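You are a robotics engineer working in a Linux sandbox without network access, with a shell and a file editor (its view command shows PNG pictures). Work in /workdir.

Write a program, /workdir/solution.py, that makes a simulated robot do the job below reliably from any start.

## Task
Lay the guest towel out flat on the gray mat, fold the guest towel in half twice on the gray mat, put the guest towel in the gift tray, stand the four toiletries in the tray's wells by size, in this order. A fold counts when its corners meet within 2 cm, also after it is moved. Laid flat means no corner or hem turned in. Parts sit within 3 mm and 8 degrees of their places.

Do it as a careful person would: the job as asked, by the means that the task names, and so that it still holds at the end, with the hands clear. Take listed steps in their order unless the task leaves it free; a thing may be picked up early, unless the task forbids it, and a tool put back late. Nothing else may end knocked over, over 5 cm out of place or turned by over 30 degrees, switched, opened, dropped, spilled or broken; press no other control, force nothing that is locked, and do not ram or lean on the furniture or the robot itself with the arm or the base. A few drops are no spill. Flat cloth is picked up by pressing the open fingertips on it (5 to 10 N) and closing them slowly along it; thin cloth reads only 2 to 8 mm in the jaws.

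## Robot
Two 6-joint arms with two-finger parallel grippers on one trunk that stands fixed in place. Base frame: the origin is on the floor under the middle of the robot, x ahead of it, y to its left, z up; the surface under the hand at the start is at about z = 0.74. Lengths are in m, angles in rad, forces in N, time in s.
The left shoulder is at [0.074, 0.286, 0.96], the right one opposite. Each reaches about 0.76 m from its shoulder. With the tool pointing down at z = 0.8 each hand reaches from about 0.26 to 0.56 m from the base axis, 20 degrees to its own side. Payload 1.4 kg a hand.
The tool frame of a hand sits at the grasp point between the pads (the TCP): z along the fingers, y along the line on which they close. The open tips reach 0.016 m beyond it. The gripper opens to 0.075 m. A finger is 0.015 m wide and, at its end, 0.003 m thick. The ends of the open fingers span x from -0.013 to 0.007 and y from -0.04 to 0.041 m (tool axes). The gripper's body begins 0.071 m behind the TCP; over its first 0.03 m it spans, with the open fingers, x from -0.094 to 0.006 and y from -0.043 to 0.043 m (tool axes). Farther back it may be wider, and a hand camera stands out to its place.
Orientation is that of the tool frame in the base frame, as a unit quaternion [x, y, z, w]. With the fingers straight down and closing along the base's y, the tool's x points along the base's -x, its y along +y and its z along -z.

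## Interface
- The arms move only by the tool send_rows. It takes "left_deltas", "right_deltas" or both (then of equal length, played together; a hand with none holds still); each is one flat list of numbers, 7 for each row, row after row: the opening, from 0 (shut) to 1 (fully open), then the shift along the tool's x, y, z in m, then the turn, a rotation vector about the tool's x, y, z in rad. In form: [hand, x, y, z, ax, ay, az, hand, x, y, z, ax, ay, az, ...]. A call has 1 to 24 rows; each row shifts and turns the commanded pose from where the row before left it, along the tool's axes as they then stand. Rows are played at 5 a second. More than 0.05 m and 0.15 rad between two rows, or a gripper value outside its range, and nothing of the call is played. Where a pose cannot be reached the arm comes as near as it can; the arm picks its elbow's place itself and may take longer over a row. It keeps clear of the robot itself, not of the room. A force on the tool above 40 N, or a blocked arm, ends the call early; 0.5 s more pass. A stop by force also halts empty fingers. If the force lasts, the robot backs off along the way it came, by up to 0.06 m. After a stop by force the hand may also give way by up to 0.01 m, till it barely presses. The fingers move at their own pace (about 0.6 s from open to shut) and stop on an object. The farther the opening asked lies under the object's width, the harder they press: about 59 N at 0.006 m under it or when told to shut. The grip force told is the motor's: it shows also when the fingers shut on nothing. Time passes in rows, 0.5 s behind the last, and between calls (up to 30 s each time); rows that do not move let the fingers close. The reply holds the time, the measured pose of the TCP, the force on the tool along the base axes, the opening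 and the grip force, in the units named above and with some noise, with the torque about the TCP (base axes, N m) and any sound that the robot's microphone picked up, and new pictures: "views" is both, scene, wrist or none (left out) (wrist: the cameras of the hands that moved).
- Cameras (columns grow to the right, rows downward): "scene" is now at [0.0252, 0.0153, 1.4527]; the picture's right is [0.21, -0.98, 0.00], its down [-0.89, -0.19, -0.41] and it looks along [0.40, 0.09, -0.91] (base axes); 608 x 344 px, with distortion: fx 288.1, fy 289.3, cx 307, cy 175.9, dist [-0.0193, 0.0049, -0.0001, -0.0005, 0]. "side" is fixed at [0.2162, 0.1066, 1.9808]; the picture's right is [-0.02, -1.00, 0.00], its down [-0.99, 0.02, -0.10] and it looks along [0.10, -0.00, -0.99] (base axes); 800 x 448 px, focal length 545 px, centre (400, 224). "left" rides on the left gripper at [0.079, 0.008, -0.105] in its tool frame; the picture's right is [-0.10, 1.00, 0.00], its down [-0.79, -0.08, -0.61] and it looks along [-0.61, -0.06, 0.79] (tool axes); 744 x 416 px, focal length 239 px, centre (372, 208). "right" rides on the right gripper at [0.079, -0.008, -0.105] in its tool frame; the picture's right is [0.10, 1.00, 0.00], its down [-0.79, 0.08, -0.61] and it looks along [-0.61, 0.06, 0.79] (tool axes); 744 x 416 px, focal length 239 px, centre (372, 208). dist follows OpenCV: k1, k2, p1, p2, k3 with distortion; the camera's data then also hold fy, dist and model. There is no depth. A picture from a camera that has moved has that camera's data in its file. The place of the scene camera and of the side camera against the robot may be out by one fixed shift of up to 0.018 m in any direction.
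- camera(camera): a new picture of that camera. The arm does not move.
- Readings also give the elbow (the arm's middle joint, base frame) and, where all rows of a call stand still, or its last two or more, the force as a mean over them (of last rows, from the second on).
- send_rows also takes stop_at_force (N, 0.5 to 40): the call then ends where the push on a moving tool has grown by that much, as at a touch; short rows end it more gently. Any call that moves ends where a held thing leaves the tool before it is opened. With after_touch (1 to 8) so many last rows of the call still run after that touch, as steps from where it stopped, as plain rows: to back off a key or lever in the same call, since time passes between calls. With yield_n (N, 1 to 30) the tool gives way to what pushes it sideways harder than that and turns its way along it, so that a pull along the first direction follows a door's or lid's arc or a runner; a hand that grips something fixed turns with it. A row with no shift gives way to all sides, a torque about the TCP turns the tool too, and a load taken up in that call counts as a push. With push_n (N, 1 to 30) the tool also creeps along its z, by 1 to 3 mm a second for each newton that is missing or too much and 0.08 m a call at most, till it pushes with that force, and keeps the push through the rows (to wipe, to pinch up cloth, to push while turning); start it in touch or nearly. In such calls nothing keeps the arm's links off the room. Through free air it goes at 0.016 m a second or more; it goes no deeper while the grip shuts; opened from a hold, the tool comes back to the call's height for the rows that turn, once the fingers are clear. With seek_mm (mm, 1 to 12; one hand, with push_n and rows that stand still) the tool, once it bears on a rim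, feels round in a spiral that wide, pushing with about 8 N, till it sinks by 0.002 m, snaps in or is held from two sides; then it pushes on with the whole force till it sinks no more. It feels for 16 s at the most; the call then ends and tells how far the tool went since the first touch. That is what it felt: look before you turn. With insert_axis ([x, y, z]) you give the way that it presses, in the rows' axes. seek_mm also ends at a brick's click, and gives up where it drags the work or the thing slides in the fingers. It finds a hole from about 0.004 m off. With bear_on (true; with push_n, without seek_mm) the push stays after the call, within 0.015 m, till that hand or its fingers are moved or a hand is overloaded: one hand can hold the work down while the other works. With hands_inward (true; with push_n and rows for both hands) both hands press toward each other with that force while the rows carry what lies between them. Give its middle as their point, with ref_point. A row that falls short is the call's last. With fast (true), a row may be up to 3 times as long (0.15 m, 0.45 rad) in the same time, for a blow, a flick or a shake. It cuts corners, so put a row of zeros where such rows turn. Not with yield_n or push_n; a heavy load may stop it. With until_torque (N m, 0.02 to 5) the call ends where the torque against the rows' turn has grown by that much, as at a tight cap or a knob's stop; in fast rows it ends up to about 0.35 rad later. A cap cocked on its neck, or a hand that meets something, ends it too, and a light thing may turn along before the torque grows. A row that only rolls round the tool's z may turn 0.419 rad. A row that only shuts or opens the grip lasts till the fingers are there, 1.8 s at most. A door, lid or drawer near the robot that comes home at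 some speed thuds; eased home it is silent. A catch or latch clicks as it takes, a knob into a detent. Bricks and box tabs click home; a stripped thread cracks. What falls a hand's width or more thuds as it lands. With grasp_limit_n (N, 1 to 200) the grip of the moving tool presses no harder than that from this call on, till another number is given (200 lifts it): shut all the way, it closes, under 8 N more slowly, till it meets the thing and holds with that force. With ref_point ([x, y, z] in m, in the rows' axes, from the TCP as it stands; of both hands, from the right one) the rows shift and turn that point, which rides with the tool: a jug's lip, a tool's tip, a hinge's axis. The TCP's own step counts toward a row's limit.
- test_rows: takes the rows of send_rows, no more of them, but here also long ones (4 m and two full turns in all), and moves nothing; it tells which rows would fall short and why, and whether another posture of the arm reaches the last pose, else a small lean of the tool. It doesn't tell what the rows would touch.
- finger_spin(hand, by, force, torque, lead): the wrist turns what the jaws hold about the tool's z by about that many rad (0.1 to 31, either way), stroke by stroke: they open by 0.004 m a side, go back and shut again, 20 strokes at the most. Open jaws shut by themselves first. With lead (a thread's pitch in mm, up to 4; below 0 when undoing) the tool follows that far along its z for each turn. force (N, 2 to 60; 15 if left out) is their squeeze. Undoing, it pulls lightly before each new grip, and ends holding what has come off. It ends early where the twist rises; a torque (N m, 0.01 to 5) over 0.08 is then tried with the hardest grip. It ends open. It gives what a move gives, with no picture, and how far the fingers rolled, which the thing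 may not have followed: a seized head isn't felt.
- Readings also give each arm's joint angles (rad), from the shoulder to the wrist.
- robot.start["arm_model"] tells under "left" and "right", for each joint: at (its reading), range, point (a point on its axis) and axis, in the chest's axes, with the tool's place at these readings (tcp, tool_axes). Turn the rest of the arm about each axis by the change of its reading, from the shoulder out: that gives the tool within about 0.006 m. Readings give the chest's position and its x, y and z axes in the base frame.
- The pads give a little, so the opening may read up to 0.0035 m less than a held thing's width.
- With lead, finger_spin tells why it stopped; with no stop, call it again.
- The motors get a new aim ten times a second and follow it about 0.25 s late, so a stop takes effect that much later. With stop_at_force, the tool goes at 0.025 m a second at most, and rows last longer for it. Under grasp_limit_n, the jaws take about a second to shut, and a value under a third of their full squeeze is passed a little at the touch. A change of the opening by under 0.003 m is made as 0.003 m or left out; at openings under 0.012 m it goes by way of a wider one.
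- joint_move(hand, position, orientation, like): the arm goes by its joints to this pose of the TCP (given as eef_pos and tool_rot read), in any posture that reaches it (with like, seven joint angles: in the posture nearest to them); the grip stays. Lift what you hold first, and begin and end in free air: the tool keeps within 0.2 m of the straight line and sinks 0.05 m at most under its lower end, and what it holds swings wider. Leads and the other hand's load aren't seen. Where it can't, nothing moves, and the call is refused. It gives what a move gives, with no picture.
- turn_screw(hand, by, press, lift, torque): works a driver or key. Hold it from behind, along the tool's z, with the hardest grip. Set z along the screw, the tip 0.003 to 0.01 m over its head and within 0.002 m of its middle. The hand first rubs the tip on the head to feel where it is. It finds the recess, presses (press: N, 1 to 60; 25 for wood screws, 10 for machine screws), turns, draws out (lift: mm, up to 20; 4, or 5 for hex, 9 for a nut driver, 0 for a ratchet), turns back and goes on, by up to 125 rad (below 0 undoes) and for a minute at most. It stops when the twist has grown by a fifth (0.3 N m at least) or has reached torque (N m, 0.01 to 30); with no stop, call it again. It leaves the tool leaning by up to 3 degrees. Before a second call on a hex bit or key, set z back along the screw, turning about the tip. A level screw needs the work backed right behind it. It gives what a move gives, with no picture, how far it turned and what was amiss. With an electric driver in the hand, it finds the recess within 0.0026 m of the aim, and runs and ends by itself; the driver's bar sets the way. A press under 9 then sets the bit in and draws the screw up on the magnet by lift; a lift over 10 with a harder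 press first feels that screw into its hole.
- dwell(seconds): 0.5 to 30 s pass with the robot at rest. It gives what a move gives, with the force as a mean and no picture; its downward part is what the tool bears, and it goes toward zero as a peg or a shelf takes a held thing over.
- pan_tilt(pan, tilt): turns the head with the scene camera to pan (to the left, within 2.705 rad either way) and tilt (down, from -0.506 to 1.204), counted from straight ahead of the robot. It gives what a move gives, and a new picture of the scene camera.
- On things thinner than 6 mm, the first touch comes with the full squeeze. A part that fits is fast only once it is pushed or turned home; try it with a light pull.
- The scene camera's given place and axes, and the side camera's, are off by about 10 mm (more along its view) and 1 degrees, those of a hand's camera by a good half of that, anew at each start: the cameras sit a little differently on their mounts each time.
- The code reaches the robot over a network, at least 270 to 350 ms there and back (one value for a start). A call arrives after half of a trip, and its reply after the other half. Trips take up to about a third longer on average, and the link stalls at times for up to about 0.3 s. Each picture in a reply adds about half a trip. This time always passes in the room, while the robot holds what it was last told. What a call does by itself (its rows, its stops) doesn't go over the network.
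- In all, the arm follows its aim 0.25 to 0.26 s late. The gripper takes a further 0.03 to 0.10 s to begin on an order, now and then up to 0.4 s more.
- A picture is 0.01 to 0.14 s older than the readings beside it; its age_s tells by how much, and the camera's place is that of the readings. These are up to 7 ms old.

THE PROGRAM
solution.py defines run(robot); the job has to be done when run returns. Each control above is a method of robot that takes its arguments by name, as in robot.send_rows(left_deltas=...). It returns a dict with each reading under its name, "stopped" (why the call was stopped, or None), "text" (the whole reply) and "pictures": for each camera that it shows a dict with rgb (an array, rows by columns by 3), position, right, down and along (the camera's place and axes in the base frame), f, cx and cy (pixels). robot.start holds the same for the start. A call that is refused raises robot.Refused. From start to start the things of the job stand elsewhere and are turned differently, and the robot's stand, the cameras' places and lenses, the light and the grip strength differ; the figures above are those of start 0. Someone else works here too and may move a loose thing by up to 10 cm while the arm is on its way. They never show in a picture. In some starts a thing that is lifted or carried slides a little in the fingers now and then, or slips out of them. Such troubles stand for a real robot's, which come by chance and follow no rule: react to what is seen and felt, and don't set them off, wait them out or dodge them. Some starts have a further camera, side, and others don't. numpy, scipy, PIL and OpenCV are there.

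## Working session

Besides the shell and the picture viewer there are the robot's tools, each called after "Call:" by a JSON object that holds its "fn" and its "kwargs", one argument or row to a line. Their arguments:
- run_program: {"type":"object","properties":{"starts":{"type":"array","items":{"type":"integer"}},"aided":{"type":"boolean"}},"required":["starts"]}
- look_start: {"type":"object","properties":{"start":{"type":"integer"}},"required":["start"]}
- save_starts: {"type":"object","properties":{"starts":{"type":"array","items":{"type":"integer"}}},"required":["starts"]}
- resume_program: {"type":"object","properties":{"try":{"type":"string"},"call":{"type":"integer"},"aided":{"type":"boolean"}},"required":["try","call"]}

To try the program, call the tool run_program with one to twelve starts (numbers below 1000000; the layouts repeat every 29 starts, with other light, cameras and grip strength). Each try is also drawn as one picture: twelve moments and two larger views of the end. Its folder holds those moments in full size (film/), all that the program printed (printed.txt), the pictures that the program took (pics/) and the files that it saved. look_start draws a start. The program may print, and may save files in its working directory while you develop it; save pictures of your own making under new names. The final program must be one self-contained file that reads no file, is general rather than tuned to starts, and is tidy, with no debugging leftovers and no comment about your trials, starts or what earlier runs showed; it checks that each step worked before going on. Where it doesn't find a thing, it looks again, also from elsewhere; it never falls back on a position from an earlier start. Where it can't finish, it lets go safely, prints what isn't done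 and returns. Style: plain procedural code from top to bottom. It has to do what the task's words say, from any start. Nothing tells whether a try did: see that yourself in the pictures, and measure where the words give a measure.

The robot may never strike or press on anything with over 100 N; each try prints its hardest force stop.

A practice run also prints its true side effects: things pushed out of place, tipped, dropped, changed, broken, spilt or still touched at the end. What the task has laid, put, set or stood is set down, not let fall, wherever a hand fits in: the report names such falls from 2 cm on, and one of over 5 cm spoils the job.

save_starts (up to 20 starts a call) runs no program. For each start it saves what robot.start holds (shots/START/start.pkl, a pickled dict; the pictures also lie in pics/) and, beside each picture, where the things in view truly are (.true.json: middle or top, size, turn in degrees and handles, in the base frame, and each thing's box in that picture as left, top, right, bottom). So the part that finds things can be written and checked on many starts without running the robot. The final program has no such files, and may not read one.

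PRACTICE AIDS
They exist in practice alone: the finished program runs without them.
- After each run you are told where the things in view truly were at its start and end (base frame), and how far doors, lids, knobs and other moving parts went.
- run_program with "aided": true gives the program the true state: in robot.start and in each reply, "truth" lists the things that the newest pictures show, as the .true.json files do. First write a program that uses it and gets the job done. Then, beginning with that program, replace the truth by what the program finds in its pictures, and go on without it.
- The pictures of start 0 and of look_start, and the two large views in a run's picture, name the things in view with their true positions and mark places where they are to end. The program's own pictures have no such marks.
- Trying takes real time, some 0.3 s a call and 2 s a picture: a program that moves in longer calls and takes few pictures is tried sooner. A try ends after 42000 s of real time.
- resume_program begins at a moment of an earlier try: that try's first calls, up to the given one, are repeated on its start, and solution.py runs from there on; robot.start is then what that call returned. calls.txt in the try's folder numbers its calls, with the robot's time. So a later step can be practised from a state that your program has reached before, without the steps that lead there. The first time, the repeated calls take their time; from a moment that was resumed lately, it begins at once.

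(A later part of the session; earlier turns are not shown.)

```bash
cd /workdir; cat src/i_fold.py; cat src/x13.py; cat src/dev.py
```

```text
# ---------------------------------------------------------------- folding

POISE = 0.028


def laid_on(corner, target, inward, outward, side, inset, flap, layers, floor):
    """A grip as it lays its corner on a target near the corner below; so much cloth unrolls from the fingers."""
    end = landing(target - outward * inset, inward, side, flap, layers, floor)
    return {**end, "corner": corner, "outward": outward}


def turned_over(grip, corner, outward, inset, flap):
    """The grip as it lays its edge, turned over, on a corner that lies below."""
    end = laid_on(corner, corner, -grip["inward"], outward, -grip["side"], inset, flap, grip["layers"], MAT_TOP + grip["rise"])
    return {**end, "tilt": grip["tilt"], "jaw": grip["jaw"] + 0.015}


def follow_corners(ends, limit):
    """Shift the edges' places with the corners below them, as the hand cameras have just seen these."""
    for hand, end in ends.items():
        level = end["floor"] + 0.5 * (end["floor"] - ground(end["spot"])) - 0.002
        corner = corner_near(seen(hand), end["corner"], -end["inward"], end["outward"], level)
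        log("far", hand, end["corner"], corner, (fingertip(hand)[:2] - (end["corner"] if corner is None else corner)) @ end["inward"], fingertip(hand)[2] - MAT_TOP)
        if corner is not None and length(corner - end["corner"]) < limit:
            end.update(spot=end["spot"] + corner - end["corner"], corner=corner)
    tw("hover")


def lay_on(ends, stops, brush, first=0.05, rounds=3):
    """Line the held edges up with the corners below while the layers still slide on each other, then set them straight down."""
    follow_corners(ends, first)
    for hand, end in ends.items():
        fit_turn(hand, end)
    for stop in stops:
        if not carry({h: [hover(end, *stop)] * 3 for h, end in ends.items()}, 0.015, "wrist"):
            return False
        follow_corners(ends, 0.018)
    move({h: [clamp_step(end, 0.0, UP * POISE, 3)] for h, end in ends.items()})
    for k in range(rounds):
        goals = {h: clamp_step(end, 0.0, UP * POISE)[:2] for h, end in ends.items()}
        off = {h: goal for h, goal in goals.items() if not k or length(goal[0] - measured(h)[0]) > 0.003}
        if not off or not correct(off, "wrist"):
            break
        follow_corners({h: ends[h] for h in off}, 0.018)
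    set_down(ends, POISE, brush)
    return True


def first_fold(rim):
    """Lift the near hem, which draws the far one within reach, and lay it on that."""
    near_left, near_right, far_right, far_left = corners_of(rim)
    along = unit(near_left - near_right)
    ahead, grips, ends = -left_of(along), {}, {}

    def track_of(grip):
        return [hover(grip, *stop) for stop in ((0.0, 0.03, 0.3), (-0.02, 0.15, 0.2), (0.0, 0.11, 0.0), (0.04, 0.075, -0.3))]
    for hand, corner in (("right", near_right), ("left", near_left)):
        grips[hand] = clamp(corner - SIDE[hand] * along * V["inset"], ahead, -1, play=0.15)
        steady_tilt(hand, grips[hand], track_of)
    if not take(grips, rim) or not carry({h: track_of(grip) + track_of(grip)[-1:] for h, grip in grips.items()}, 0.025, "wrist"):
        return False
    for hand, grip in grips.items():
        outward = SIDE[hand] * along
        ends[hand] = turned_over(grip, grip["spot"] + ahead * 0.135 + outward * V["inset"], outward, V["inset"] - 0.003, V["flap1"])
    return lay_on(ends, ((0.034, 0.042, 0.3), (0.006, 0.058, 0.1)), 0.035)


def second_fold(rim):
    """Lay the strip's right end on its left one."""
    near_left, near_right, far_right, far_left = corners_of(rim)
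    along = unit(far_left - far_right)
    grip = clamp(far_right + unit(near_right - far_right) * V["from2"], along, 1, V["depth2"], 2, play=0.15)
    span = length(far_left - far_right) - grip["depth"]

    def track_of(grip):
        return [hover(grip, *stop) for stop in ((0.012, 0.035, 0.5), (0.06, 0.045, 0.4), (0.45 * span, 0.06, 0.0), (span - 0.095, 0.06, -0.35))]
    log("fold2", steady_tilt("left", grip, track_of))
    if not take({"left": grip}, rim) or not carry({"left": track_of(grip) + track_of(grip)[-1:]}, 0.025, "wrist"):
        return False
    end = turned_over(grip, far_left, -left_of(along), V["from2"] - 0.003 - V["across2"], V["flap2"])
    return lay_on({"left": end}, ((0.004, 0.06, 0.1),), 0.04)


def packet_grip(make, pose, half, side, **rest):
    """A grip on the folded towel's open end; its frame's x runs to that end, and the corners lie to the right."""
    grip = make(from_frame([half[0], -V["aside"]], pose), -ray(pose[2]), side, V["depth"], 4, play=0.1, **rest)
    if grip["kind"] == "clamp" and grip["floor"] > MAT_TOP:
        grip["jaw"] = V["depth"] + 0.008
    return {**grip, "pose": pose, "hang": 2 * half[0] - V["depth"] - 0.01, "least": V["least"]}


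def laying_packet(end):
    return laying(end, end["hang"], V["drag"])


def strain(hand, grip):
    """What a grip on all layers costs a hand: it holds them best upright, within easy reach."""
    out = grip["spot"] - arm_base(hand)
    return fit_turn(hand, grip) + 3 * abs(grip["turn"][1]) + 3 * max(length(out) - 0.42, 0) + 0.1 * abs(wrap(grip["yaw"] - heading(out)))


def plan_carry(pose, half, goals, floor):
    """The cheapest way to take the folded towel from a pose to one of the goals: its cost, the hand, and the two grips."""
    plans = []
    for hand in HANDS:
        for side in (1, -1):
            grip = packet_grip(clamp, pose, half, side, floor=ground(pose[:2]))
            cost = strain(hand, grip)
            for goal in goals if cost < 10 else []:
                end = packet_grip(landing, goal, half, side, floor=floor)
                plans.append((cost + steady_tilt(hand, end, laying_packet) + strain(hand, end), hand, grip, end))
    return min(plans, key=lambda plan: plan[0], default=(np.inf, None, None, None))


def tray_poses(half):
    """The two ways in which the folded towel can lie in the tray's compartment, with the spare length at its open end."""
    lies = state["tray"][2] + np.array([0.5, -0.5]) * np.pi
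    return [np.append(from_frame(COMPARTMENT, state["tray"]) - ray(lie) * np.clip(0.107 - half[0], 0, 0.015), lie) for lie in lies]


def handy_pose(pose, half):
    """A pose on the mat to which the folded towel can be carried, and from which it goes best into the tray."""
    options = []
    for hand in HANDS:
        for side in (1, -1):
            ends = [packet_grip(landing, goal, half, side, floor=FLOOR) for goal in tray_poses(half)]
            options.append((min(strain(hand, end) for end in ends), hand, side))
    _, hand, side = min(options)
    log("tray hands", options)
    options = []
    for turned in np.array([0.5, 0.65, 0.8, 0.95]) * np.pi:
        for spot in plan_grid(0.04, (0.09, -0.14), (0.18, 0.15)).reshape(-1, 2):
            goal = np.append(from_frame(spot, state["place"]), state["place"][2] + turned)
            corners = from_frame(box_points([*-half, 0], [*half, 0], (5, 5, 1))[:, :2], goal)
            if room_around(corners).min() > 0.035 and box_distance(in_frame(corners, state["mat"]), MAT).max() < -0.01:
                grip = packet_grip(clamp, goal, half, side)
                stretch = max(length(grip["spot"] - arm_base(h)) for h in (hand, "left"))
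                options.append((3 * max(stretch - 0.4, 0.33 - stretch, 0) + 0.1 * abs(wrap(goal[2] - pose[2])), goal, grip))
    found = []
    for cost, goal, grip in sorted(options, key=lambda option: option[0]):
        cost += strain(hand, grip)
        if cost < 10:
            found.append((cost + plan_carry(pose, half, [goal], MAT_TOP)[0], goal))
            if found[-1][0] < 0.9 or sum(cost < 10 for cost, _ in found) > 3:
                break
    log("handy", [(round(float(c), 2), g) for c, g in found])
    return min(found, key=lambda option: option[0], default=(0, pose))[1]


def carry_packet(rim, hand, grip, end):
    """Hang the folded towel up by all its layers at its open end, and lay it down as the end grip tells."""
    log("carry", hand, grip["side"], grip["turn"], end["turn"], end["pose"])
    if not take({hand: grip}, rim):
        return False
    tw("nipped")
    track, hang = laying_packet(end), end["hang"]
    top, wish = track[0]
    passed = np.linspace(grip["spot"] + grip["inward"] * 0.8 * hang, top[:2], 20)
    under = [solid[3] for solid in state["solids"].values() if box_distance(in_frame(passed, solid[0]), solid[1]).min() < 0.13]
    high = max(max(under + [MAT_TOP]) + hang + 0.04, top[2])
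    lift = [hover(grip, *stop) for stop in ((0.005, 0.04, 0.6), (0.25 * hang, 0.7 * hang, 0.4), (0.7 * hang, hang + 0.02, 0.2), (0.8 * hang, high - grip["floor"], 0.0))]
    if not carry({hand: lift}, 0.03):
        return False
    first = aimed_angles(hand)
    places = sweep(hand, aimed_tip(hand), at(top, high), 4)
    if not carry({hand: [(place, first + (unwound(hand, top, wish) - first) * k / 4) for k, place in enumerate(places)]}, 0.04):
        return False
    if not carry({hand: track[:1] * 4}, 0.03, DEV_BOTH):
        return False
    tw("over4")
    if not carry({hand: track}, 0.022):
        return False
    move({hand: [clamp_step(end, 0.0, UP * 0.012, 3)]})
    set_down({hand: end}, 0.012, V["brush3"])
    return True

DEV_VIEWS,DEV_SCENE,DEV_BOTH=None,None,'both'
def now(): return state['reply']['time_s']
def fake(): return 'fake' in os.getcwd()
def after(tag,z):
    park(HANDS); rim,shown=towel_outline(z); return rim,tw(tag)
def look_packet(tag,heading_,order,tray=False):
    rim,c=after(tag,0.772 if tray else 0.757); pose,half=packet_pose(rim,heading_); log('packet',pose,half)
    return rim,pose,half,c[order][:,:2]
def peek_packet(pose,half,tray):
    e,h=ray(pose[2]),-left_of(ray(pose[2])); z=(FLOOR if tray else MAT_TOP)+0.014; m=from_frame(half*[1,-1]-[0.01,-0.01],pose); used=None
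    views=[('top',0.02,0.02,0.16),('diag',0.065,0.065,0.12),('end',0.1,-0.015,0.11),('hem',-0.015,0.1,0.11)] if tray else [('top',0.02,0.02,0.16),('diag',0.085,0.085,0.1),('end',0.135,-0.015,0.075),('hem',-0.015,0.135,0.075)]
    for name,a,b,up in views:
        opts=[(peek_pose(k,at(m+e*a+h*b,z+up+more),at(m,z)),k,more) for k in HANDS for more in (0,0.03) if length(m-arm_base(k))<0.68 and used in (None,k)]
        (goal,cost),k,more=min(opts,key=lambda o:o[0][1]+20*o[2]+2*length(m-arm_base(o[1])))
        log('peek',name,k,more,round(cost,2),goal[1])
        if cost<3: used=k; travel({k:goal},JAW,'wrist'); tw(name+'4')
def span(c): return length(c[:,None]-c).max()
def run(robot):
    global V,DEV_VIEWS
    n=startno(); robot=Spy(robot); begin(robot); v=n//29%12; state['late']=310
    V=dict(inset=(0.011,0.02)[v%2],flap1=(0.04,0.038,0.042)[v%3],from2=0.03,depth2=0.035,flap2=(0.055,0.045)[v//2%2],across2=(0.0,-0.005)[v//6],
           drag=0.01,brush3=0.04,aside=(0.01,0.025,0.025)[v%3],depth=0.05,least=(0.0,0.04,0.0)[v//4],end=520); log(V)
    if fake(): survey(); truth_solids()
    else: log('survey',look_around(),state.get('mat'),state.get('tray'),true_thing('gift tray'),state['solids'].get('board'),true_thing('black prep board'))
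    state['place']=work_place(); log('place',state['place'])
    rim=lay_flat()
    if rim is None: return
    log('FLAT'); state['fine']=True; DEV_VIEWS='wrist'
    if not first_fold(rim): return log('MISS')
    rim,c=after('fold1',0.749); y=np.argsort(c[:,1]); R=y[:2][np.argsort(c[y[:2],2])]; L=y[2:][np.argsort(c[y[2:],2])]; order=[L[0],L[1],R[1],R[0]]
    if fake(): order=[3,3,2,2]
    for name,out,up in (('top',[0.02,0.02],0.16),('side',[-0.03,0.11],0.1)):
        goals={h:peek_pose(h,at(m+np.array(out)*[1,SIDE[h]],0.75+up),at(m,0.75)) for h,m in (('left',c[order[:2],:2].mean(0)),('right',c[order[2:],:2].mean(0)))}
        log('peek',{h:round(g[1],2) for h,g in goals.items()}); goals={h:g[0] for h,g in goals.items() if g[1]<3}
        if goals: travel(goals,JAW,'wrist'); tw(name+'2')
    if not second_fold(rim): return log('MISS')
    state['expect']=None
    rim,pose,half,c=look_packet('fold2',np.pi/2,order); peek_packet(pose,half,False)
    for op in ('mat','tray','tray','mat','mat'):
        if now()>V['end'] and not fake() or span(c)>0.07 and not fake(): return
        if op=='mat' and v%4==3 and ground(pose[:2])<0.75 and not state.get('slid'):
            goal=handy_pose(pose,half); state['slid']=True; state['expect']=goal; log('op slide',goal)
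            slide('left',pose[:2],goal[:2]-pose[:2],wrap(goal[2]-pose[2]))
            rim,pose,half,c=look_packet('after slide',goal[2],order); log('lies',pose-goal)
        goals=tray_poses(half) if op=='tray' else [handy_pose(pose,half)]
        cost,hand,grip,end=plan_carry(pose,half,goals,FLOOR if op=='tray' else MAT_TOP); log('op',op,cost)
        if cost>14: continue
        if not carry_packet(rim,hand,grip,end): log('MISS'); let_go(); end=grip
        state['expect']=end['pose']
        rim,pose,half,c=look_packet('after '+op,end['pose'][2],order,ground(end['pose'][:2])>0.75); log('lies',in_frame(pose,end['pose']),wrap(pose[2]-end['pose'][2]))
        peek_packet(pose,half,ground(pose[:2])>0.75)

# ---- DEV
import os, pickle, time as _time
np.set_printoptions(precision=4,suppress=True,linewidth=200)
def startno(): return int(os.getcwd().split('start')[-1].split('_')[0])
def log(*a):
    with open('log.txt','a') as f: print(f"[{state['reply']['time_s']:.0f}]" if state else '',*a,file=f)
class Spy:
    def __init__(s,robot):
        os.makedirs('pics',exist_ok=True); s.r=robot; s.start=robot.start; s.Refused=robot.Refused; s.seen=set(os.listdir('pics')); s.n=0; s.t0=_time.time(); s.truth=robot.start.get('truth'); s.known={}; s.note(s.truth)
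        s.rec('start',{},robot.start,sorted(f for f in s.seen if f.endswith('png')))
    def note(s,t):
        for th in (t if isinstance(t,list) else t['things']) if t else []:
            if 'centre' in th: s.known[th['name']]=th
    def rec(s,name,kw,r,files):
        d={k:v for k,v in r.items() if k!='pictures'}
        d['pictures']={c:{k:v for k,v in p.items() if k!='rgb'} for c,p in (r.get('pictures') or {}).items()}
        with open('trace.pkl','ab') as f: pickle.dump(dict(n=s.n,call=name,kw=kw,reply=d,files=files,real=_time.time()-s.t0,aim=dict(state.get('aim',{})),mount=dict(state.get('mount',{})),st={k:state.get(k) for k in ('error','head','cast','mat','mount','tray','solids','things')}),f)
    def __getattr__(s,name):
        fn=getattr(s.r,name)
        def call(**kw):
            r=fn(**kw); s.n+=1
            now=set(os.listdir('pics')); files=sorted(f for f in now-s.seen if f.endswith('png')); s.seen=now
            s.rec(name,kw,r,files)
            if r.get('truth'): s.truth=r['truth']; s.note(s.truth)
            hs=[h for h in HANDS if h+'_deltas' in kw]
            with open('log.txt','a') as f:
                print(f"  #{s.n} t={r.get('time_s')} real={_time.time()-s.t0:.0f} {name}",{k:(len(v)//7 if 'deltas' in k else v) for k,v in kw.items()},
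                  *[f"{h[0]} {r[h+'_eef_pos']} F{r[h+'_ft_force']} w{r[h+'_grip_width']} g{r[h+'_finger_force']}" for h in hs if h+'_eef_pos' in r],(r.get('stopped') or '')[:90],['NOTE '+l[:170] for l in r['text'].split('\n') if 'out of reach' in l or 'leant' in l or 'sound' in l or 'thud' in l] or '',files,file=f)
            return r
        return call
def true_thing(name): return state['robot'].known.get(name)
def tw(tag=''):
    T=true_thing('guest towel')
    if T is None: log(tag,'no towel'); return state.get('T')
    c=np.array(T['own_corners']); state['T']=c
    log(tag,'TOWEL',c.tolist(),'open',T['lies_open'],'top',T['top_z'],'edges',np.round(np.linalg.norm(c-np.roll(c,-1,0),axis=1),3),'diag',np.round(np.linalg.norm(c[:2]-c[2:],axis=1),3))
    return c
def truth_solids():
    t,b=true_thing('gift tray'),true_thing('black prep board')
    if t: state['tray']=np.array([*t['centre'][:2],np.radians(t['yaw'])]); state['solids'].update(tray_solids(state['tray']))
    state['solids']['board']=(np.array([*b['centre'][:2],np.radians(b['yaw']+90)]) if b else state['mat']+[-0.01,-0.28,0],BOARD_HALF,0,BOARD_TOP)
    for k in ['hand cream pot','bath salts tube','rose oil vial','balm stick']:
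        t=true_thing(k)
        if t: state['solids'][k]=(np.array([*t['centre'][:2],0]),np.zeros(2),max(t['size'][:2])/2,t['foot_top_z'][1])
def next_job():
    import json,fcntl
    with open('/workdir/tmp/queue.json','r+') as f:
        fcntl.flock(f,fcntl.LOCK_EX); q=json.load(f); job=q.pop(0); f.seek(0); f.truncate(); json.dump(q,f)
    return job
def restore(run):
    t=state['reply']['time_s']; tr=[]
    with open(f'/workdir/runs/{run}/trace.pkl','rb') as f:
        while True:
            try: tr.append(pickle.load(f))
            except EOFError: break
    k=min(range(len(tr)-1),key=lambda k:abs((tr[k]['reply'].get('time_s') or -9)-t))
    state.update({a:b for a,b in tr[k+1]['st'].items() if b is not None}); state['aim']=tr[k+1]['aim']
    state['sent']={h:reading_for(h,*state['aim'][h]) for h in HANDS}
    state['jaw']={h:(0.0 if grip_width(h)<0.015 else min(grip_width(h),JAW)) for h in HANDS}
    for e in tr[:k+1]: state['robot'].note(e['reply'].get('truth'))
    log('restored',run,tr[k]['n'],t,tr[k]['reply']['time_s'])
def play(legs,**k):
    return move({h:[l[h] for l in legs] for h in legs[0]},**k)
NAMES={'pot':'hand cream pot','tube':'bath salts tube','vial':'rose oil vial','balm':'balm stick'}
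def off_truth(name,foot,axes):
    t=true_thing(NAMES[name])
    return 'no truth' if t is None else f"off {np.round((foot+axes[:,2]*TOILETRIES[name][4]/2-t['centre'])*1000,1)} tilt {np.degrees(np.arccos(min(axes[2,2],1))):.0f}/{t['tilt']}"
def truth_in_well(name):
    t,y=true_thing(NAMES[name]),true_thing('gift tray')
    if t is None or y is None: return 'no truth'
    return f"TRUE {np.round((t['centre'][:2]-from_frame([WELL_LINE,WELLS[name][0]],np.array([*y['centre'][:2],np.radians(y['yaw'])])))*1000,1)} z {t['foot_top_z'][0]} tilt {t['tilt']}"
def true_pair(a,b):
    if state.get('T') is None: return '??'
    return ''.join('ABCD'[d.argmin()] if d.min()<0.02 else '-' for d in [length(state['T'][:,:2]-p) for p in (a,b)])
def dev_late(): return state['reply']['time_s']>state.get('late',1e9)
```

```bash
cd /workdir; cat src/a_base.py src/b_move.py src/f_hand.py
```

```text
import re

import numpy as np
import cv2
from scipy import ndimage
from scipy.spatial import cKDTree
from scipy.spatial.transform import Rotation

HANDS = ("left", "right")
SIDE = {"left": 1.0, "right": -1.0}
UP = np.array([0.0, 0.0, 1.0])
JAW = 0.075
TIP = 0.016
TABLE = 0.74

state = {}


def unit(v):
    v = np.asarray(v, float)
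    return v / np.maximum(np.linalg.norm(v, axis=-1, keepdims=True), 1e-12)


def length(v):
    return np.linalg.norm(v, axis=-1)


def turn(vector):
    return cv2.Rodrigues(np.asarray(vector, float))[0]


def turn_vector(matrix):
    return Rotation.from_matrix(matrix).as_rotvec()


def wrap(angle, period=2 * np.pi):
    return (angle + period / 2) % period - period / 2


def heading(v):
    return float(np.arctan2(v[1], v[0]))


def ray(angle):
    return np.stack([np.cos(angle), np.sin(angle)], -1)


def left_of(v):
    return np.asarray(v)[..., 1::-1] * [-1, 1]


def at(xy, z):
    xy = np.asarray(xy, float)[..., :2]
    return np.concatenate([xy, np.zeros_like(xy[..., :1]) + np.asarray(z)[..., None]], -1)


# ---------------------------------------------------------------- the arms

LOW = np.array([-2.58, -1.535, 0.035, -1.535, 0.035, -2.059])
HIGH = np.array([3.02, 2.059, 3.054, 1.535, 3.106, 2.059])
UPPER_ARM, FOREARM, CROOK = 0.264, np.hypot(0.245, 0.06), np.arctan2(0.06, 0.245)
WRIST = np.array([-0.044, 0.0, -0.1664])


def arm_base(hand):
    return np.array([0.06, 0.3 * SIDE[hand]])


def bearing(hand, p):
    return heading(np.asarray(p)[:2] - arm_base(hand))


def tool_axes(yaw, tilt=0.0, toward=0.0):
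    """Fingers down, turned by yaw, then leaned so that they point toward a heading."""
    lean = turn(np.array([np.sin(toward), -np.cos(toward), 0.0]) * tilt)
    return lean @ turn(UP * yaw) @ np.diag([-1.0, 1.0, -1.0])


def joint_angles(hand, p, R):
    """Joint angles for tool poses (any leading shape), and the arm's spare length."""
    wrist = p + R @ WRIST
    d = wrist[..., :2] - arm_base(hand)
    azimuth = np.arctan2(d[..., 1], d[..., 0])
    out = at(ray(azimuth), 0.0)
    across = at(left_of(out), 0.0)
    z = R[..., 2]
    pitch = np.arctan2((z * out).sum(-1), z[..., 2]) % (2 * np.pi)
    hinge = out * np.cos(pitch)[..., None] - UP * np.sin(pitch)[..., None]
    swing = np.arcsin(np.clip((z * across).sum(-1), -1, 1))
    roll = np.arctan2(-(hinge * R[..., 1]).sum(-1), (hinge * R[..., 0]).sum(-1))
    r = length(d) - 0.02 - 0.074 * np.sin(pitch)
    h = wrist[..., 2] - 0.96 - 0.074 * np.cos(pitch)
    span = np.hypot(r, h)
    bend = np.arccos(np.clip((span ** 2 - UPPER_ARM ** 2 - FOREARM ** 2) / (2 * UPPER_ARM * FOREARM), -1, 1))
    shoulder = np.arctan2(r, h) - np.arctan2(FOREARM * np.sin(bend), UPPER_ARM + FOREARM * np.cos(bend))
    elbow = bend + CROOK
    s = SIDE[hand]
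    q = np.stack([-s * azimuth, shoulder, elbow, pitch - shoulder - elbow, np.pi / 2 + s * swing, -s * roll], -1)
    return q, UPPER_ARM + FOREARM - span


def reach_margin(hand, p, R):
    """How far inside its limits the arm is at these poses, in rad; below zero is out of reach."""
    q, spare = joint_angles(hand, p - state["error"][hand][7:10], R)
    q -= state["error"][hand][:6] * [-SIDE[hand], 1, 1, 1, -SIDE[hand], -SIDE[hand]]
    return np.minimum(np.minimum(q - LOW, HIGH - q).min(-1), spare * 10)


def joint_lines(hand, p, R):
    """Each joint's axis, a point on it, and the lever at which the hand's weight bends it."""
    q = joint_angles(hand, p, R)[0]
    out = at(ray(-SIDE[hand] * q[0]), 0.0)
    across = at(left_of(out), 0.0)
    pitches = np.array([np.pi / 2, q[1], q[1] + q[2] - CROOK, q[1:4].sum(), q[1:4].sum() + np.pi / 2])
    links = np.outer(np.sin(pitches), out) + np.outer(np.cos(pitches), UP)
    points = at(arm_base(hand), 0.96) + np.cumsum(links * [[0.02], [UPPER_ARM], [FOREARM], [0.074], [0]], 0)
    points = np.vstack([at(arm_base(hand), 0.96), points])
    levers = (points[5] + 0.05 * R[:, 2] - points) @ out * [0, 1, 1, 1, 0, 0]
    return [UP, across, across, across, links[4], R[:, 2]], points, levers


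def true_pose(hand, p, R, error=None, lines=None):
    """Where the tool really is at a reading; error holds six joint offsets, a sag and a shift."""
    error = state["error"][hand] if error is None else error
    axes, points, levers = lines or joint_lines(hand, p, R)
    for k in range(5, -1, -1):
        bent = turn(axes[k] * (error[k] + error[6] * levers[k]))
        p, R = points[k] + bent @ (p - points[k]), bent @ R
    return p + error[7:10], R


def reading_for(hand, p, R):
    """The reading at which the tool really is at this pose."""
    read_p, read_R = p, R
    for _ in range(4):
        got_p, got_R = true_pose(hand, read_p, read_R)
        read_p, read_R = read_p + p - got_p, turn(turn_vector(R @ got_R.T)) @ read_R
    return read_p, read_R


# ---------------------------------------------------------------- moving

def reading(hand, reply=None):
    reply = reply or state["reply"]
    return np.array(reply[hand + "_eef_pos"]), Rotation.from_quat(reply[hand + "_tool_rot"]).as_matrix()


def measured(hand):
    return true_pose(hand, *reading(hand))


def fingertip(hand):
    p, R = measured(hand)
    return p + R[:, 2] * TIP


def grip_width(hand):
    return state["reply"][hand + "_grip_width"]


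def begin(robot):
    state.clear()
    state.update(robot=robot, reply=robot.start, head=np.zeros(6), cast={}, solids={}, things={})
    state["error"] = {h: np.zeros(13) for h in HANDS}
    state["mount"] = {h: np.zeros(3) for h in HANDS}
    state["sent"] = {h: reading(h) for h in HANDS}
    state["aim"] = {h: reading(h) for h in HANDS}
    state["jaw"] = {h: min(grip_width(h), JAW) for h in HANDS}


def step(p=None, R=None, jaw=None, rows=1):
    """One leg of a path; what is left out stays as it was."""
    return p, R, jaw, rows


def move(paths, speed=0.045, views=None, **options):
    """Play paths of equally many legs, one for each hand that moves; speed is in m a row.

    Returns whether they were played to their end."""
    fast = speed > 0.045
    spin = 0.33 if fast else 0.125
    poses = {h: [(*state["aim"][h], state["jaw"][h])] for h in paths}
    for legs in zip(*paths.values()):
        ends, count = {}, 1
        for hand, (p, R, jaw, rows) in zip(paths, legs):
            p0, R0, jaw0 = poses[hand][-1]
            shift = np.zeros(3) if p is None else np.asarray(p, float) - p0
            twist = np.zeros(3) if R is None else turn_vector(R0.T @ R)
            ends[hand] = shift, twist, 0.0 if jaw is None else jaw - jaw0
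            count = max(count, rows, int(np.ceil(max(length(shift) / speed, length(twist) / spin) - 1e-6)))
        for hand, (shift, twist, widen) in ends.items():
            p0, R0, jaw0 = poses[hand][-1]
            poses[hand] += [(p0 + shift * t, R0 @ turn(twist * t), jaw0 + widen * t)
                            for t in np.arange(1, count + 1) / count]
    total, first, misses = len(next(iter(poses.values()))) - 1, 0, 0
    while first < total:
        last = min(first + 24, total)
        call, sent = dict(options), {}
        for hand, track in poses.items():
            rows, sent[hand] = [], [state["sent"][hand]]
            for before, (p, R, jaw) in zip(track[first:last], track[first + 1:last + 1]):
                p0, R0 = sent[hand][-1]
                still = length(p - before[0]) < 1e-9 and np.abs(R - before[1]).max() < 1e-9
                p1, R1 = (p0, R0) if still else reading_for(hand, p, R)
                shift, twist = R0.T @ (p1 - p0), turn_vector(R0.T @ R1) * (not still)
                scale = 1 / max(1, length(shift) / (0.149 if fast else 0.0495), length(twist) / (0.44 if fast else 0.148))
                rows += [np.clip(jaw / JAW, 0, 1), *shift * scale, *twist * scale]
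                sent[hand].append((p0 + R0 @ shift * scale, R0 @ turn(twist * scale)))
            call[hand + "_deltas"] = [float(v) for v in rows]
        if fast:
            call["fast"] = True
        if views and last == total:
            call["views"] = views
        reply = state["reply"] = state["robot"].send_rows(**call)
        short = {h: int(row) for h, row in re.findall(r"(left|right) hand out of reach.*?row (\d+)", reply["text"])}
        played = min(short.values(), default=last - first)
        for hand, track in poses.items():
            state["sent"][hand] = sent[hand][played]
            state["aim"][hand], state["jaw"][hand] = track[first + played][:2], track[first + played][2]
            p, R = reading(hand)
            astray = length(p - sent[hand][played][0]) > (0.05 if state["jaw"][hand] == 0 else 0.03)
            if reply["stopped"] or hand in short or "push_n" in options or astray:
                row = np.argmin([length(q - p) + 0.1 * length(turn_vector(R.T @ Q)) - 1e-6 * k
                                 for k, (q, Q) in enumerate(sent[hand])])
                state["sent"][hand] = p, R if hand in short or reply["stopped"] else sent[hand][row][1]
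                state["aim"][hand] = true_pose(hand, *state["sent"][hand])
                if reply["stopped"]:
                    state["jaw"][hand] = track[first + max(row, 1)][2]
        first, misses = first + max(played, 1), misses + bool(short)
        if reply["stopped"] or misses > 8:
            return False
    return all(length(state["aim"][h][0] - track[-1][0]) < 0.015 for h, track in poses.items()) or not short


def correct(goals, views=None, gain=1.0):
    """Aim the soft arms past their goals (position and axes) by what they miss.

    Each joint comes to rest from the same side every time, so that its friction repeats."""
    paths = {}
    for hand, (p, R) in goals.items():
        (now_p, now_R), (aim_p, aim_R) = measured(hand), state["aim"][hand]
        shift, twist = p - now_p, turn_vector(R @ now_R.T)
        aim_p = aim_p + shift * min(gain, 0.04 / max(length(shift), 1e-9))
        aim_R = turn(twist * min(0.8 * gain, 0.15 / max(length(twist), 1e-9))) @ aim_R
        back = true_pose(hand, aim_p, aim_R, np.array([1, -1, -1, 1, -1, 1, 0, 0, 0, 0]) * 0.012)
        paths[hand] = [step(*back, rows=2), step(), step(aim_p, aim_R, rows=2), step(rows=3)]
    return move(paths, views=views)


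def settle(goals, within=0.002, tries=2):
    for _ in range(tries):
        off = {h: (p, R) for h, (p, R) in goals.items()
               if length(p - measured(h)[0]) > within or length(turn_vector(R @ measured(h)[1].T)) > 0.025}
        if not off or not correct(off):
            break


# ---------------------------------------------------------------- room for the hands

PLATE_EDGE, PLATE_TOP, PLATE_HALF = 0.16, 0.875, 0.45
SAFE, ROLL = 0.875, 1.95
EASES = np.stack(np.meshgrid([0, 0.12, -0.12, 0.25, -0.25, 0.45, -0.45, 0.7, -0.7], np.arange(-18, 19) * 0.08,
                             np.arange(-18, 19) * 0.08), -1).reshape(-1, 3)


def grip_axes(angles):
    """Tool axes from yaw, cant (the fingers lean along their closing line) and tilt (they lean toward the yaw)."""
    return Rotation.from_euler("ZXY", np.asarray(angles, float) * [1, 1, -1] + [0, 0, np.pi]).as_matrix()


def grip_angles(R):
    yaw, cant, rest = Rotation.from_matrix(R).as_euler("ZXY")
    return np.array([yaw, cant, wrap(np.pi - rest)])


def box_points(low, high, count):
    grid = np.stack(np.meshgrid(*[np.linspace(a, b, n) for a, b, n in zip(low, high, count)], indexing="ij"), -1)
    return grid[((grid == low) | (grid == high)).any(-1)]


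def hand_points(hand, jaw):
    """Points on the fingers, the gripper's body, the camera and the wrist, in the tool frame."""
    along = np.linspace(0.15, 1, 6)[:, None, None]
    base = box_points([-0.06, 0, -0.06], [0.013, 0.024, -0.06], (4, 2, 1))
    tip = np.column_stack([np.interp(base[:, 0], [-0.06, 0.013], [-0.007, 0.007]), base[:, 1] / 8, np.full(len(base), TIP)])
    finger = (tip + along * (base - tip)).reshape(-1, 3) + [0, jaw / 2, 0]
    camera = box_points([-0.012] * 3, [0.012] * 3, (2, 2, 2)) @ turn([0, 0.66, 0])
    camera = np.vstack([camera, np.outer([0.3, 0.6], [-0.09, 0, 0.02])]) + [0.088, 0.009 * SIDE[hand], -0.116]
    ring = at(ray(np.arange(8) * np.pi / 4) * 0.04, 0.0) + WRIST * [1, 1, 0]
    return np.vstack([finger, finger * [1, -1, 1], box_points([-0.1, -0.058, -0.105], [0.012, 0.058, -0.062], (5, 5, 2)),
                      camera, ring - UP * 0.13, ring - UP * 0.17, ring - UP * 0.21])


def clearance(points, without=()):
    """How far points are from the table, the robot's plate and all that stands on the table."""
    x, z = points[..., 0], points[..., 2]
    gap = np.minimum(z - MAT_TOP, np.maximum(x - PLATE_EDGE, np.maximum(z - PLATE_TOP, np.abs(points[..., 1]) - PLATE_HALF)))
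    for name, (pose, half, rounding, top) in state["solids"].items():
        low = z < top + 0.02
        if name not in without and low.any():
            beside = box_distance(in_frame(points[low], pose), half) - rounding
            gap[low] = np.minimum(gap[low], np.maximum(beside, z[low] - top))
    return gap


def shortfall(hand, tips, axes, jaw=0.0, without=()):
    """By how much fingertip poses miss the arm's reach or the room that the hand needs; zero where they don't."""
    places = tips - axes[..., 2] * TIP
    lack = np.maximum(1 - reach_margin(hand, places, axes) / 0.09, 0)
    tried = np.argsort(lack, kind="stable")[:np.clip((lack == 0).sum(), 12, 300)]
    points = hand_points(hand, jaw)
    room = clearance(places[tried, None] + points @ axes[tried].transpose(0, 2, 1), without)
    lack += 20
    lack[tried] += np.maximum(np.minimum(0.007, (TIP - points[:, 2]) * 0.1) - room, 0).max(-1) / 0.005 - 20
    return np.where(lack < 1e-9, 0.0, lack)


def cheapest(options, cost, lack_of):
    """The cheapest option that lacks nothing, and its cost; failing that, the nearest one, at a cost above 10."""
    best = None, np.inf
    for part in filter(len, np.split(np.argsort(cost), [1, 40, 300, 1200, 4000])):
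        lack = lack_of(options[part])
        price = np.where(lack > 0, 10 + lack + 0.1 * cost[part], cost[part])
        if price.min() < best[1]:
            best = options[part[price.argmin()]], price.min()
        if best[1] < 10:
            break
    return best


def eased(hand, tip, wish, jaw=0.0, without=()):
    """The angles nearest to the wished ones that reach and room allow at a fingertip place, and their cost."""
    yaw = bearing(hand, tip) + np.clip(wrap(wish[0] - bearing(hand, tip)), -ROLL, ROLL)
    options = np.array([yaw, wish[1], wish[2]]) + EASES
    cost = length(EASES * [1.2, 0.45, 1]) + 5 * (np.abs(options[:, 1]) > 1.45)
    return cheapest(options, cost, lambda angles: shortfall(hand, tip, grip_axes(angles), jaw, without))


def tip_step(tip, R, jaw=None, rows=1):
    return step(np.asarray(tip) - R[:, 2] * TIP, R, jaw, rows)


def air_step(hand, tip, wish, jaw=None, rows=1):
    angles = eased(hand, tip, wish, state["jaw"][hand] if jaw is None else jaw)[0]
    return tip_step(tip, grip_axes(angles), jaw, rows)


def aimed_tip(hand):
    p, R = state["aim"][hand]
    return p + R[:, 2] * TIP


def unwound(hand, tip, angles):
    """The angles with the yaw as the wrist has to turn to it."""
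    return np.array([bearing(hand, tip) + wrap(angles[0] - bearing(hand, tip)), angles[1], angles[2]])


def aimed_angles(hand):
    return unwound(hand, aimed_tip(hand), grip_angles(state["aim"][hand][1]))


def sweep(hand, start, end, count):
    """Evenly spaced places from one to another that keep round the arm's own base."""
    run = np.linspace(0, 1, count + 1)
    turned, out = (a + (b - a) * run for a, b in zip(*[(bearing(hand, p), length(p[:2] - arm_base(hand))) for p in (start, end)]))
    return at(arm_base(hand) + ray(turned) * out[:, None], start[2] + (end[2] - start[2]) * run)


def way(hand, tip, wish, jaw=None):
    """A path over everything on the table to a fingertip place."""
    start, first, last = aimed_tip(hand), aimed_angles(hand), unwound(hand, tip, wish)
    near = length(tip[:2] - start[:2]) < 0.04 and abs(last[0] - first[0]) < 0.3
    places = sweep(hand, *(at(p, max(p[2], 0 if near else SAFE)) for p in (start, tip)), 4)
    path = [air_step(hand, place, first + (last - first) * k / 4, jaw if k == 4 else None) for k, place in enumerate(places)]
    return path + [air_step(hand, tip, wish, jaw)]


def travel(goals, jaw=None, views=None):
    """Take hands to their goals (fingertip place and wished angles) by way of a safe height."""
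    rest = [step(rows=3 if views else 1)]
    there = move({h: way(h, np.asarray(tip, float), wish, jaw) + rest for h, (tip, wish) in goals.items()}, 0.09, views)
    for hand in goals:
        (p, R), (sent_p, sent_R) = reading(hand), state["sent"][hand]
        if length(p - sent_p) > 0.014 or length(turn_vector(R @ sent_R.T)) > 0.05:
            state["sent"][hand], state["aim"][hand] = (p, R), measured(hand)
    return there


def park(hands):
    """Take hands out of the way and of the head's view: together, and where that fails, one after the other."""
    for group in [hands] + [[hand] for hand in hands] * 2:
        away = [h for h in group if length(state["aim"][h][0] - PARK[h][0]) > 0.03]
        if away:
            travel({h: (PARK[h][0] - UP * TIP, grip_angles(PARK[h][1])) for h in away}, JAW)


def peek_pose(hand, eye, target):
    """The fingertip place and angles with which a hand's camera shows a target from a place, and their cost."""
    angles = np.stack(np.meshgrid(bearing(hand, eye) + np.linspace(-1.9, 1.9, 27), np.linspace(-0.9, 0.9, 7),
                                  np.linspace(-0.6, 1.0, 17)), -1).reshape(-1, 3)
    axes = grip_axes(angles)
    sight = (target - eye) @ axes
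    tips = eye - axes @ [0.079, 0.008 * SIDE[hand], -0.105 - TIP]
    ahead, aside = np.arctan2(-sight[:, 0], sight[:, 2]), np.abs(sight[:, 1] / length(sight))
    cost = 8 * np.maximum(np.abs(ahead - 0.5) - 0.28, 0) + 2 * aside ** 2 + 8 * ramp(ahead, 0.3, 0.45) * np.maximum(aside - 0.08, 0)
    cost += np.abs(angles - aimed_angles(hand) * [1, 0, 0]) @ [0.1, 0.5, 0.2]
    cost += 20 * (tips[:, 2] - np.abs(axes[:, 2, 1]) * JAW / 2 < target[2] + 0.028)
    best, price = cheapest(np.arange(len(cost)), cost, lambda k: shortfall(hand, tips[k], axes[k], JAW))
    return (tips[best], angles[best]), price
```

```bash
cd /workdir; cat src/g_towel.py src/l_main.py
```

```text
# ---------------------------------------------------------------- seeing the towel

LONG, SHORT, CLOTH_TOP = 0.376, 0.258, 0.745


def cloth(view):
    glare = (view["rgb"][..., 2] > 245) * (view["yellow"] < -0.04)
    return ramp(np.maximum(-view["yellow"], 2.6 * view["red"] * glare), 0.12, 0.22) * (view["red"] > -0.05) * ~view["hidden"]


def outline(view, centre, size, cell, z=CLOTH_TOP):
    """The rim of the largest patch of cloth around a place, anticlockwise, and which of its points are really seen."""
    grid = plan_grid(cell, centre - size, centre + size)
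    pixels = project(view, at(grid, z))
    mask = grown(grown(sample(cloth(view), pixels) > 0.5, 1), -1)
    rims = cv2.findContours(mask.astype(np.uint8), cv2.RETR_EXTERNAL, cv2.CHAIN_APPROX_NONE)[0]
    rim = max(rims, key=cv2.contourArea)[:, 0, ::-1] if rims else []
    if len(rim) * cell < 0.08:
        return None, None
    blind = sample(view["hidden"], pixels, 1.0) > 0
    blind[[0, -1]] = blind[:, [0, -1]] = True
    points, shown = grid[rim[:, 0], rim[:, 1]], ~grown(blind, 3)[rim[:, 0], rim[:, 1]]
    run = np.append(0, np.cumsum(length(np.roll(points, -1, 0) - points)))
    even = np.searchsorted(run, np.arange(0, run[-1], 0.002)) % len(points)
    points, shown = points[even], shown[even]
    return (points, shown) if area(points) > 0 else (points[::-1], shown[::-1])


def area(rim):
    return 0.5 * (left_of(rim) * np.roll(rim, -1, 0)).sum()


def tips(rim, shown):
    """The rim's pointed places: where, their angle, and which way the rim runs on from them and back."""
    span = min(16, len(rim) // 5)
    ahead, behind = unit(np.roll(rim, -span, 0) - rim), unit(np.roll(rim, span, 0) - rim)
    angle = np.arctan2((left_of(ahead) * behind).sum(1), (ahead * behind).sum(1)) % (2 * np.pi)
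    sharpest = (angle == ndimage.minimum_filter1d(angle, span, mode="wrap")) & (angle < 2.3) & shown
    found = []
    for k in np.nonzero(sharpest)[0]:
        around = np.roll(rim, span + 2 - k, 0)[:2 * span + 5]
        on, back = unit(around[-3:].mean(0) - around[span + 5:span + 8].mean(0)), unit(around[:3].mean(0) - around[span - 3:span].mean(0))
        nose = around[span - 3:span + 8]
        found.append(dict(at=nose[np.argmin(nose @ (on + back))], angle=angle[k], index=k, on=on, back=back))
    return found


def towel_outline(z=CLOTH_TOP):
    return outline(look("scene"), state["mat"][:2], 0.6, 0.002, z)


def drift(view, rim, spot, size, z=CLOTH_TOP):
    """How far a hand camera sees the cloth around a spot shifted from this rim; None where they don't match."""
    near, shown = outline(view, spot, size + 0.03, 0.0015, z)
    near = [] if near is None else near[shown & (length(near - spot) < size)]
    if len(near) < 15:
        return None
    tree, shift = cKDTree(np.vstack([rim, (rim + np.roll(rim, 1, 0)) / 2])), np.zeros(2)
    for cell, blur in ((0.003, 0.005), (0.0005, 0.003)):
        shifts = shift + plan_grid(cell, [-6 * cell] * 2, [6.5 * cell] * 2).reshape(-1, 2)
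        match = np.exp(-0.5 * (tree.query(near - shifts[:, None])[0] / blur) ** 2).mean(1)
        shift = shifts[np.argmax(match - (length(shifts) / 0.05) ** 2)]
    return shift if match.max() > 0.35 else None


def bow(rim, a, b):
    """How far the rim strays from the straight line between two of its points."""
    first, last = (np.argmin(length(rim - p)) for p in (a, b))
    between = np.roll(rim, -first, 0)[:(last - first) % len(rim) + 1]
    return np.abs((between - a) @ left_of(unit(b - a))).max()


def corners_of(rim):
    """Where the sides of a four-sided rim meet: near left, near right, far right, far left."""
    angle = wrap(np.radians(cv2.minAreaRect(rim.astype(np.float32))[2]), np.pi / 2)
    corners = []
    for k in np.argmax(rim @ ray(angle + np.pi * np.array([0.75, 1.25, 1.75, 0.25])).T, 0):
        around = np.roll(rim, -k, 0)
        sides = [cv2.fitLine(part.astype(np.float32), cv2.DIST_L2, 0, 1e-4, 1e-4)[:, 0] for part in (around[7:35], around[-34:-6])]
        normals = np.array([left_of(side[:2]) for side in sides])
        square = abs(np.linalg.det(normals)) > 0.7
        corners.append(np.linalg.solve(normals, [n @ side[2:] for n, side in zip(normals, sides)]) if square else rim[k])
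    return np.array(corners, float)


def unevenness(rim, shown, size):
    """How far the rim is from a rectangle of this size (ahead, sideways); 1 is the limit."""
    corners = corners_of(rim)
    after = np.roll(corners, -1, 0)
    sides = length(after - corners) - np.tile(size[::-1] - 0.007, 2)
    diagonals = length(corners[:2] - corners[2:]) - length(size - 0.007)
    cut = cKDTree(rim).query(corners)[0]
    bows = [bow(rim, a, b) for a, b in zip(corners, after)]
    return np.array([np.abs(sides).max() / 0.015, np.abs(diagonals).max() / 0.018, cut.max() / 0.0088, max(bows) / 0.016, 2.0 * (~shown).any()])


def corner_near(view, guess, ahead, outward, z):
    """Where a hand camera sees the corner that points ahead and outward, near a guess; None if it doesn't."""
    rim, shown = outline(view, guess, 0.09, 0.0015, z)
    if rim is None or not shown.any():
        return None
    a, b = ((rim[shown] - guess) @ np.column_stack([ahead, outward])).T
    tip = np.argmax(a + 0.6 * b)
    hem = a[(np.abs(b - b[tip] + 0.025) < 0.017) & (np.abs(a - a[tip]) < 0.012)]
    side = b[(np.abs(a - a[tip] + 0.017) < 0.01) & (np.abs(b - b[tip]) < 0.01)]
    return guess + ahead * np.median(hem) + outward * np.median(side) if min(len(hem), len(side)) > 3 else None


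def packet_pose(rim, expected):
    """The middle and heading of a four-sided rim, the heading nearest to an expected one, and half its length and width."""
    angle = expected + wrap(np.radians(cv2.minAreaRect(rim.astype(np.float32))[2]) - expected, np.pi / 2)
    low, high = np.percentile(in_frame(rim, np.array([0.0, 0.0, angle])), [2, 98], axis=0)
    return np.append(from_frame((low + high) / 2, np.array([0.0, 0.0, angle])), angle), (high - low) / 2


# ---------------------------------------------------------------- the job

def look_around():
    """Learn how the robot stands, and where mat, tray, board and toiletries are; returns whether all of them showed."""
    if not any(survey() and state["tray"] is not None for _ in range(3)):
        return False
    note_tray(state["tray"])
    for view in other_views():
        board = find_board(view, state["tray"])
        if board is not None:
            state["solids"]["board"] = board, BOARD_HALF, 0.0, BOARD_TOP
            break
    take_stock(set())
    return True
```

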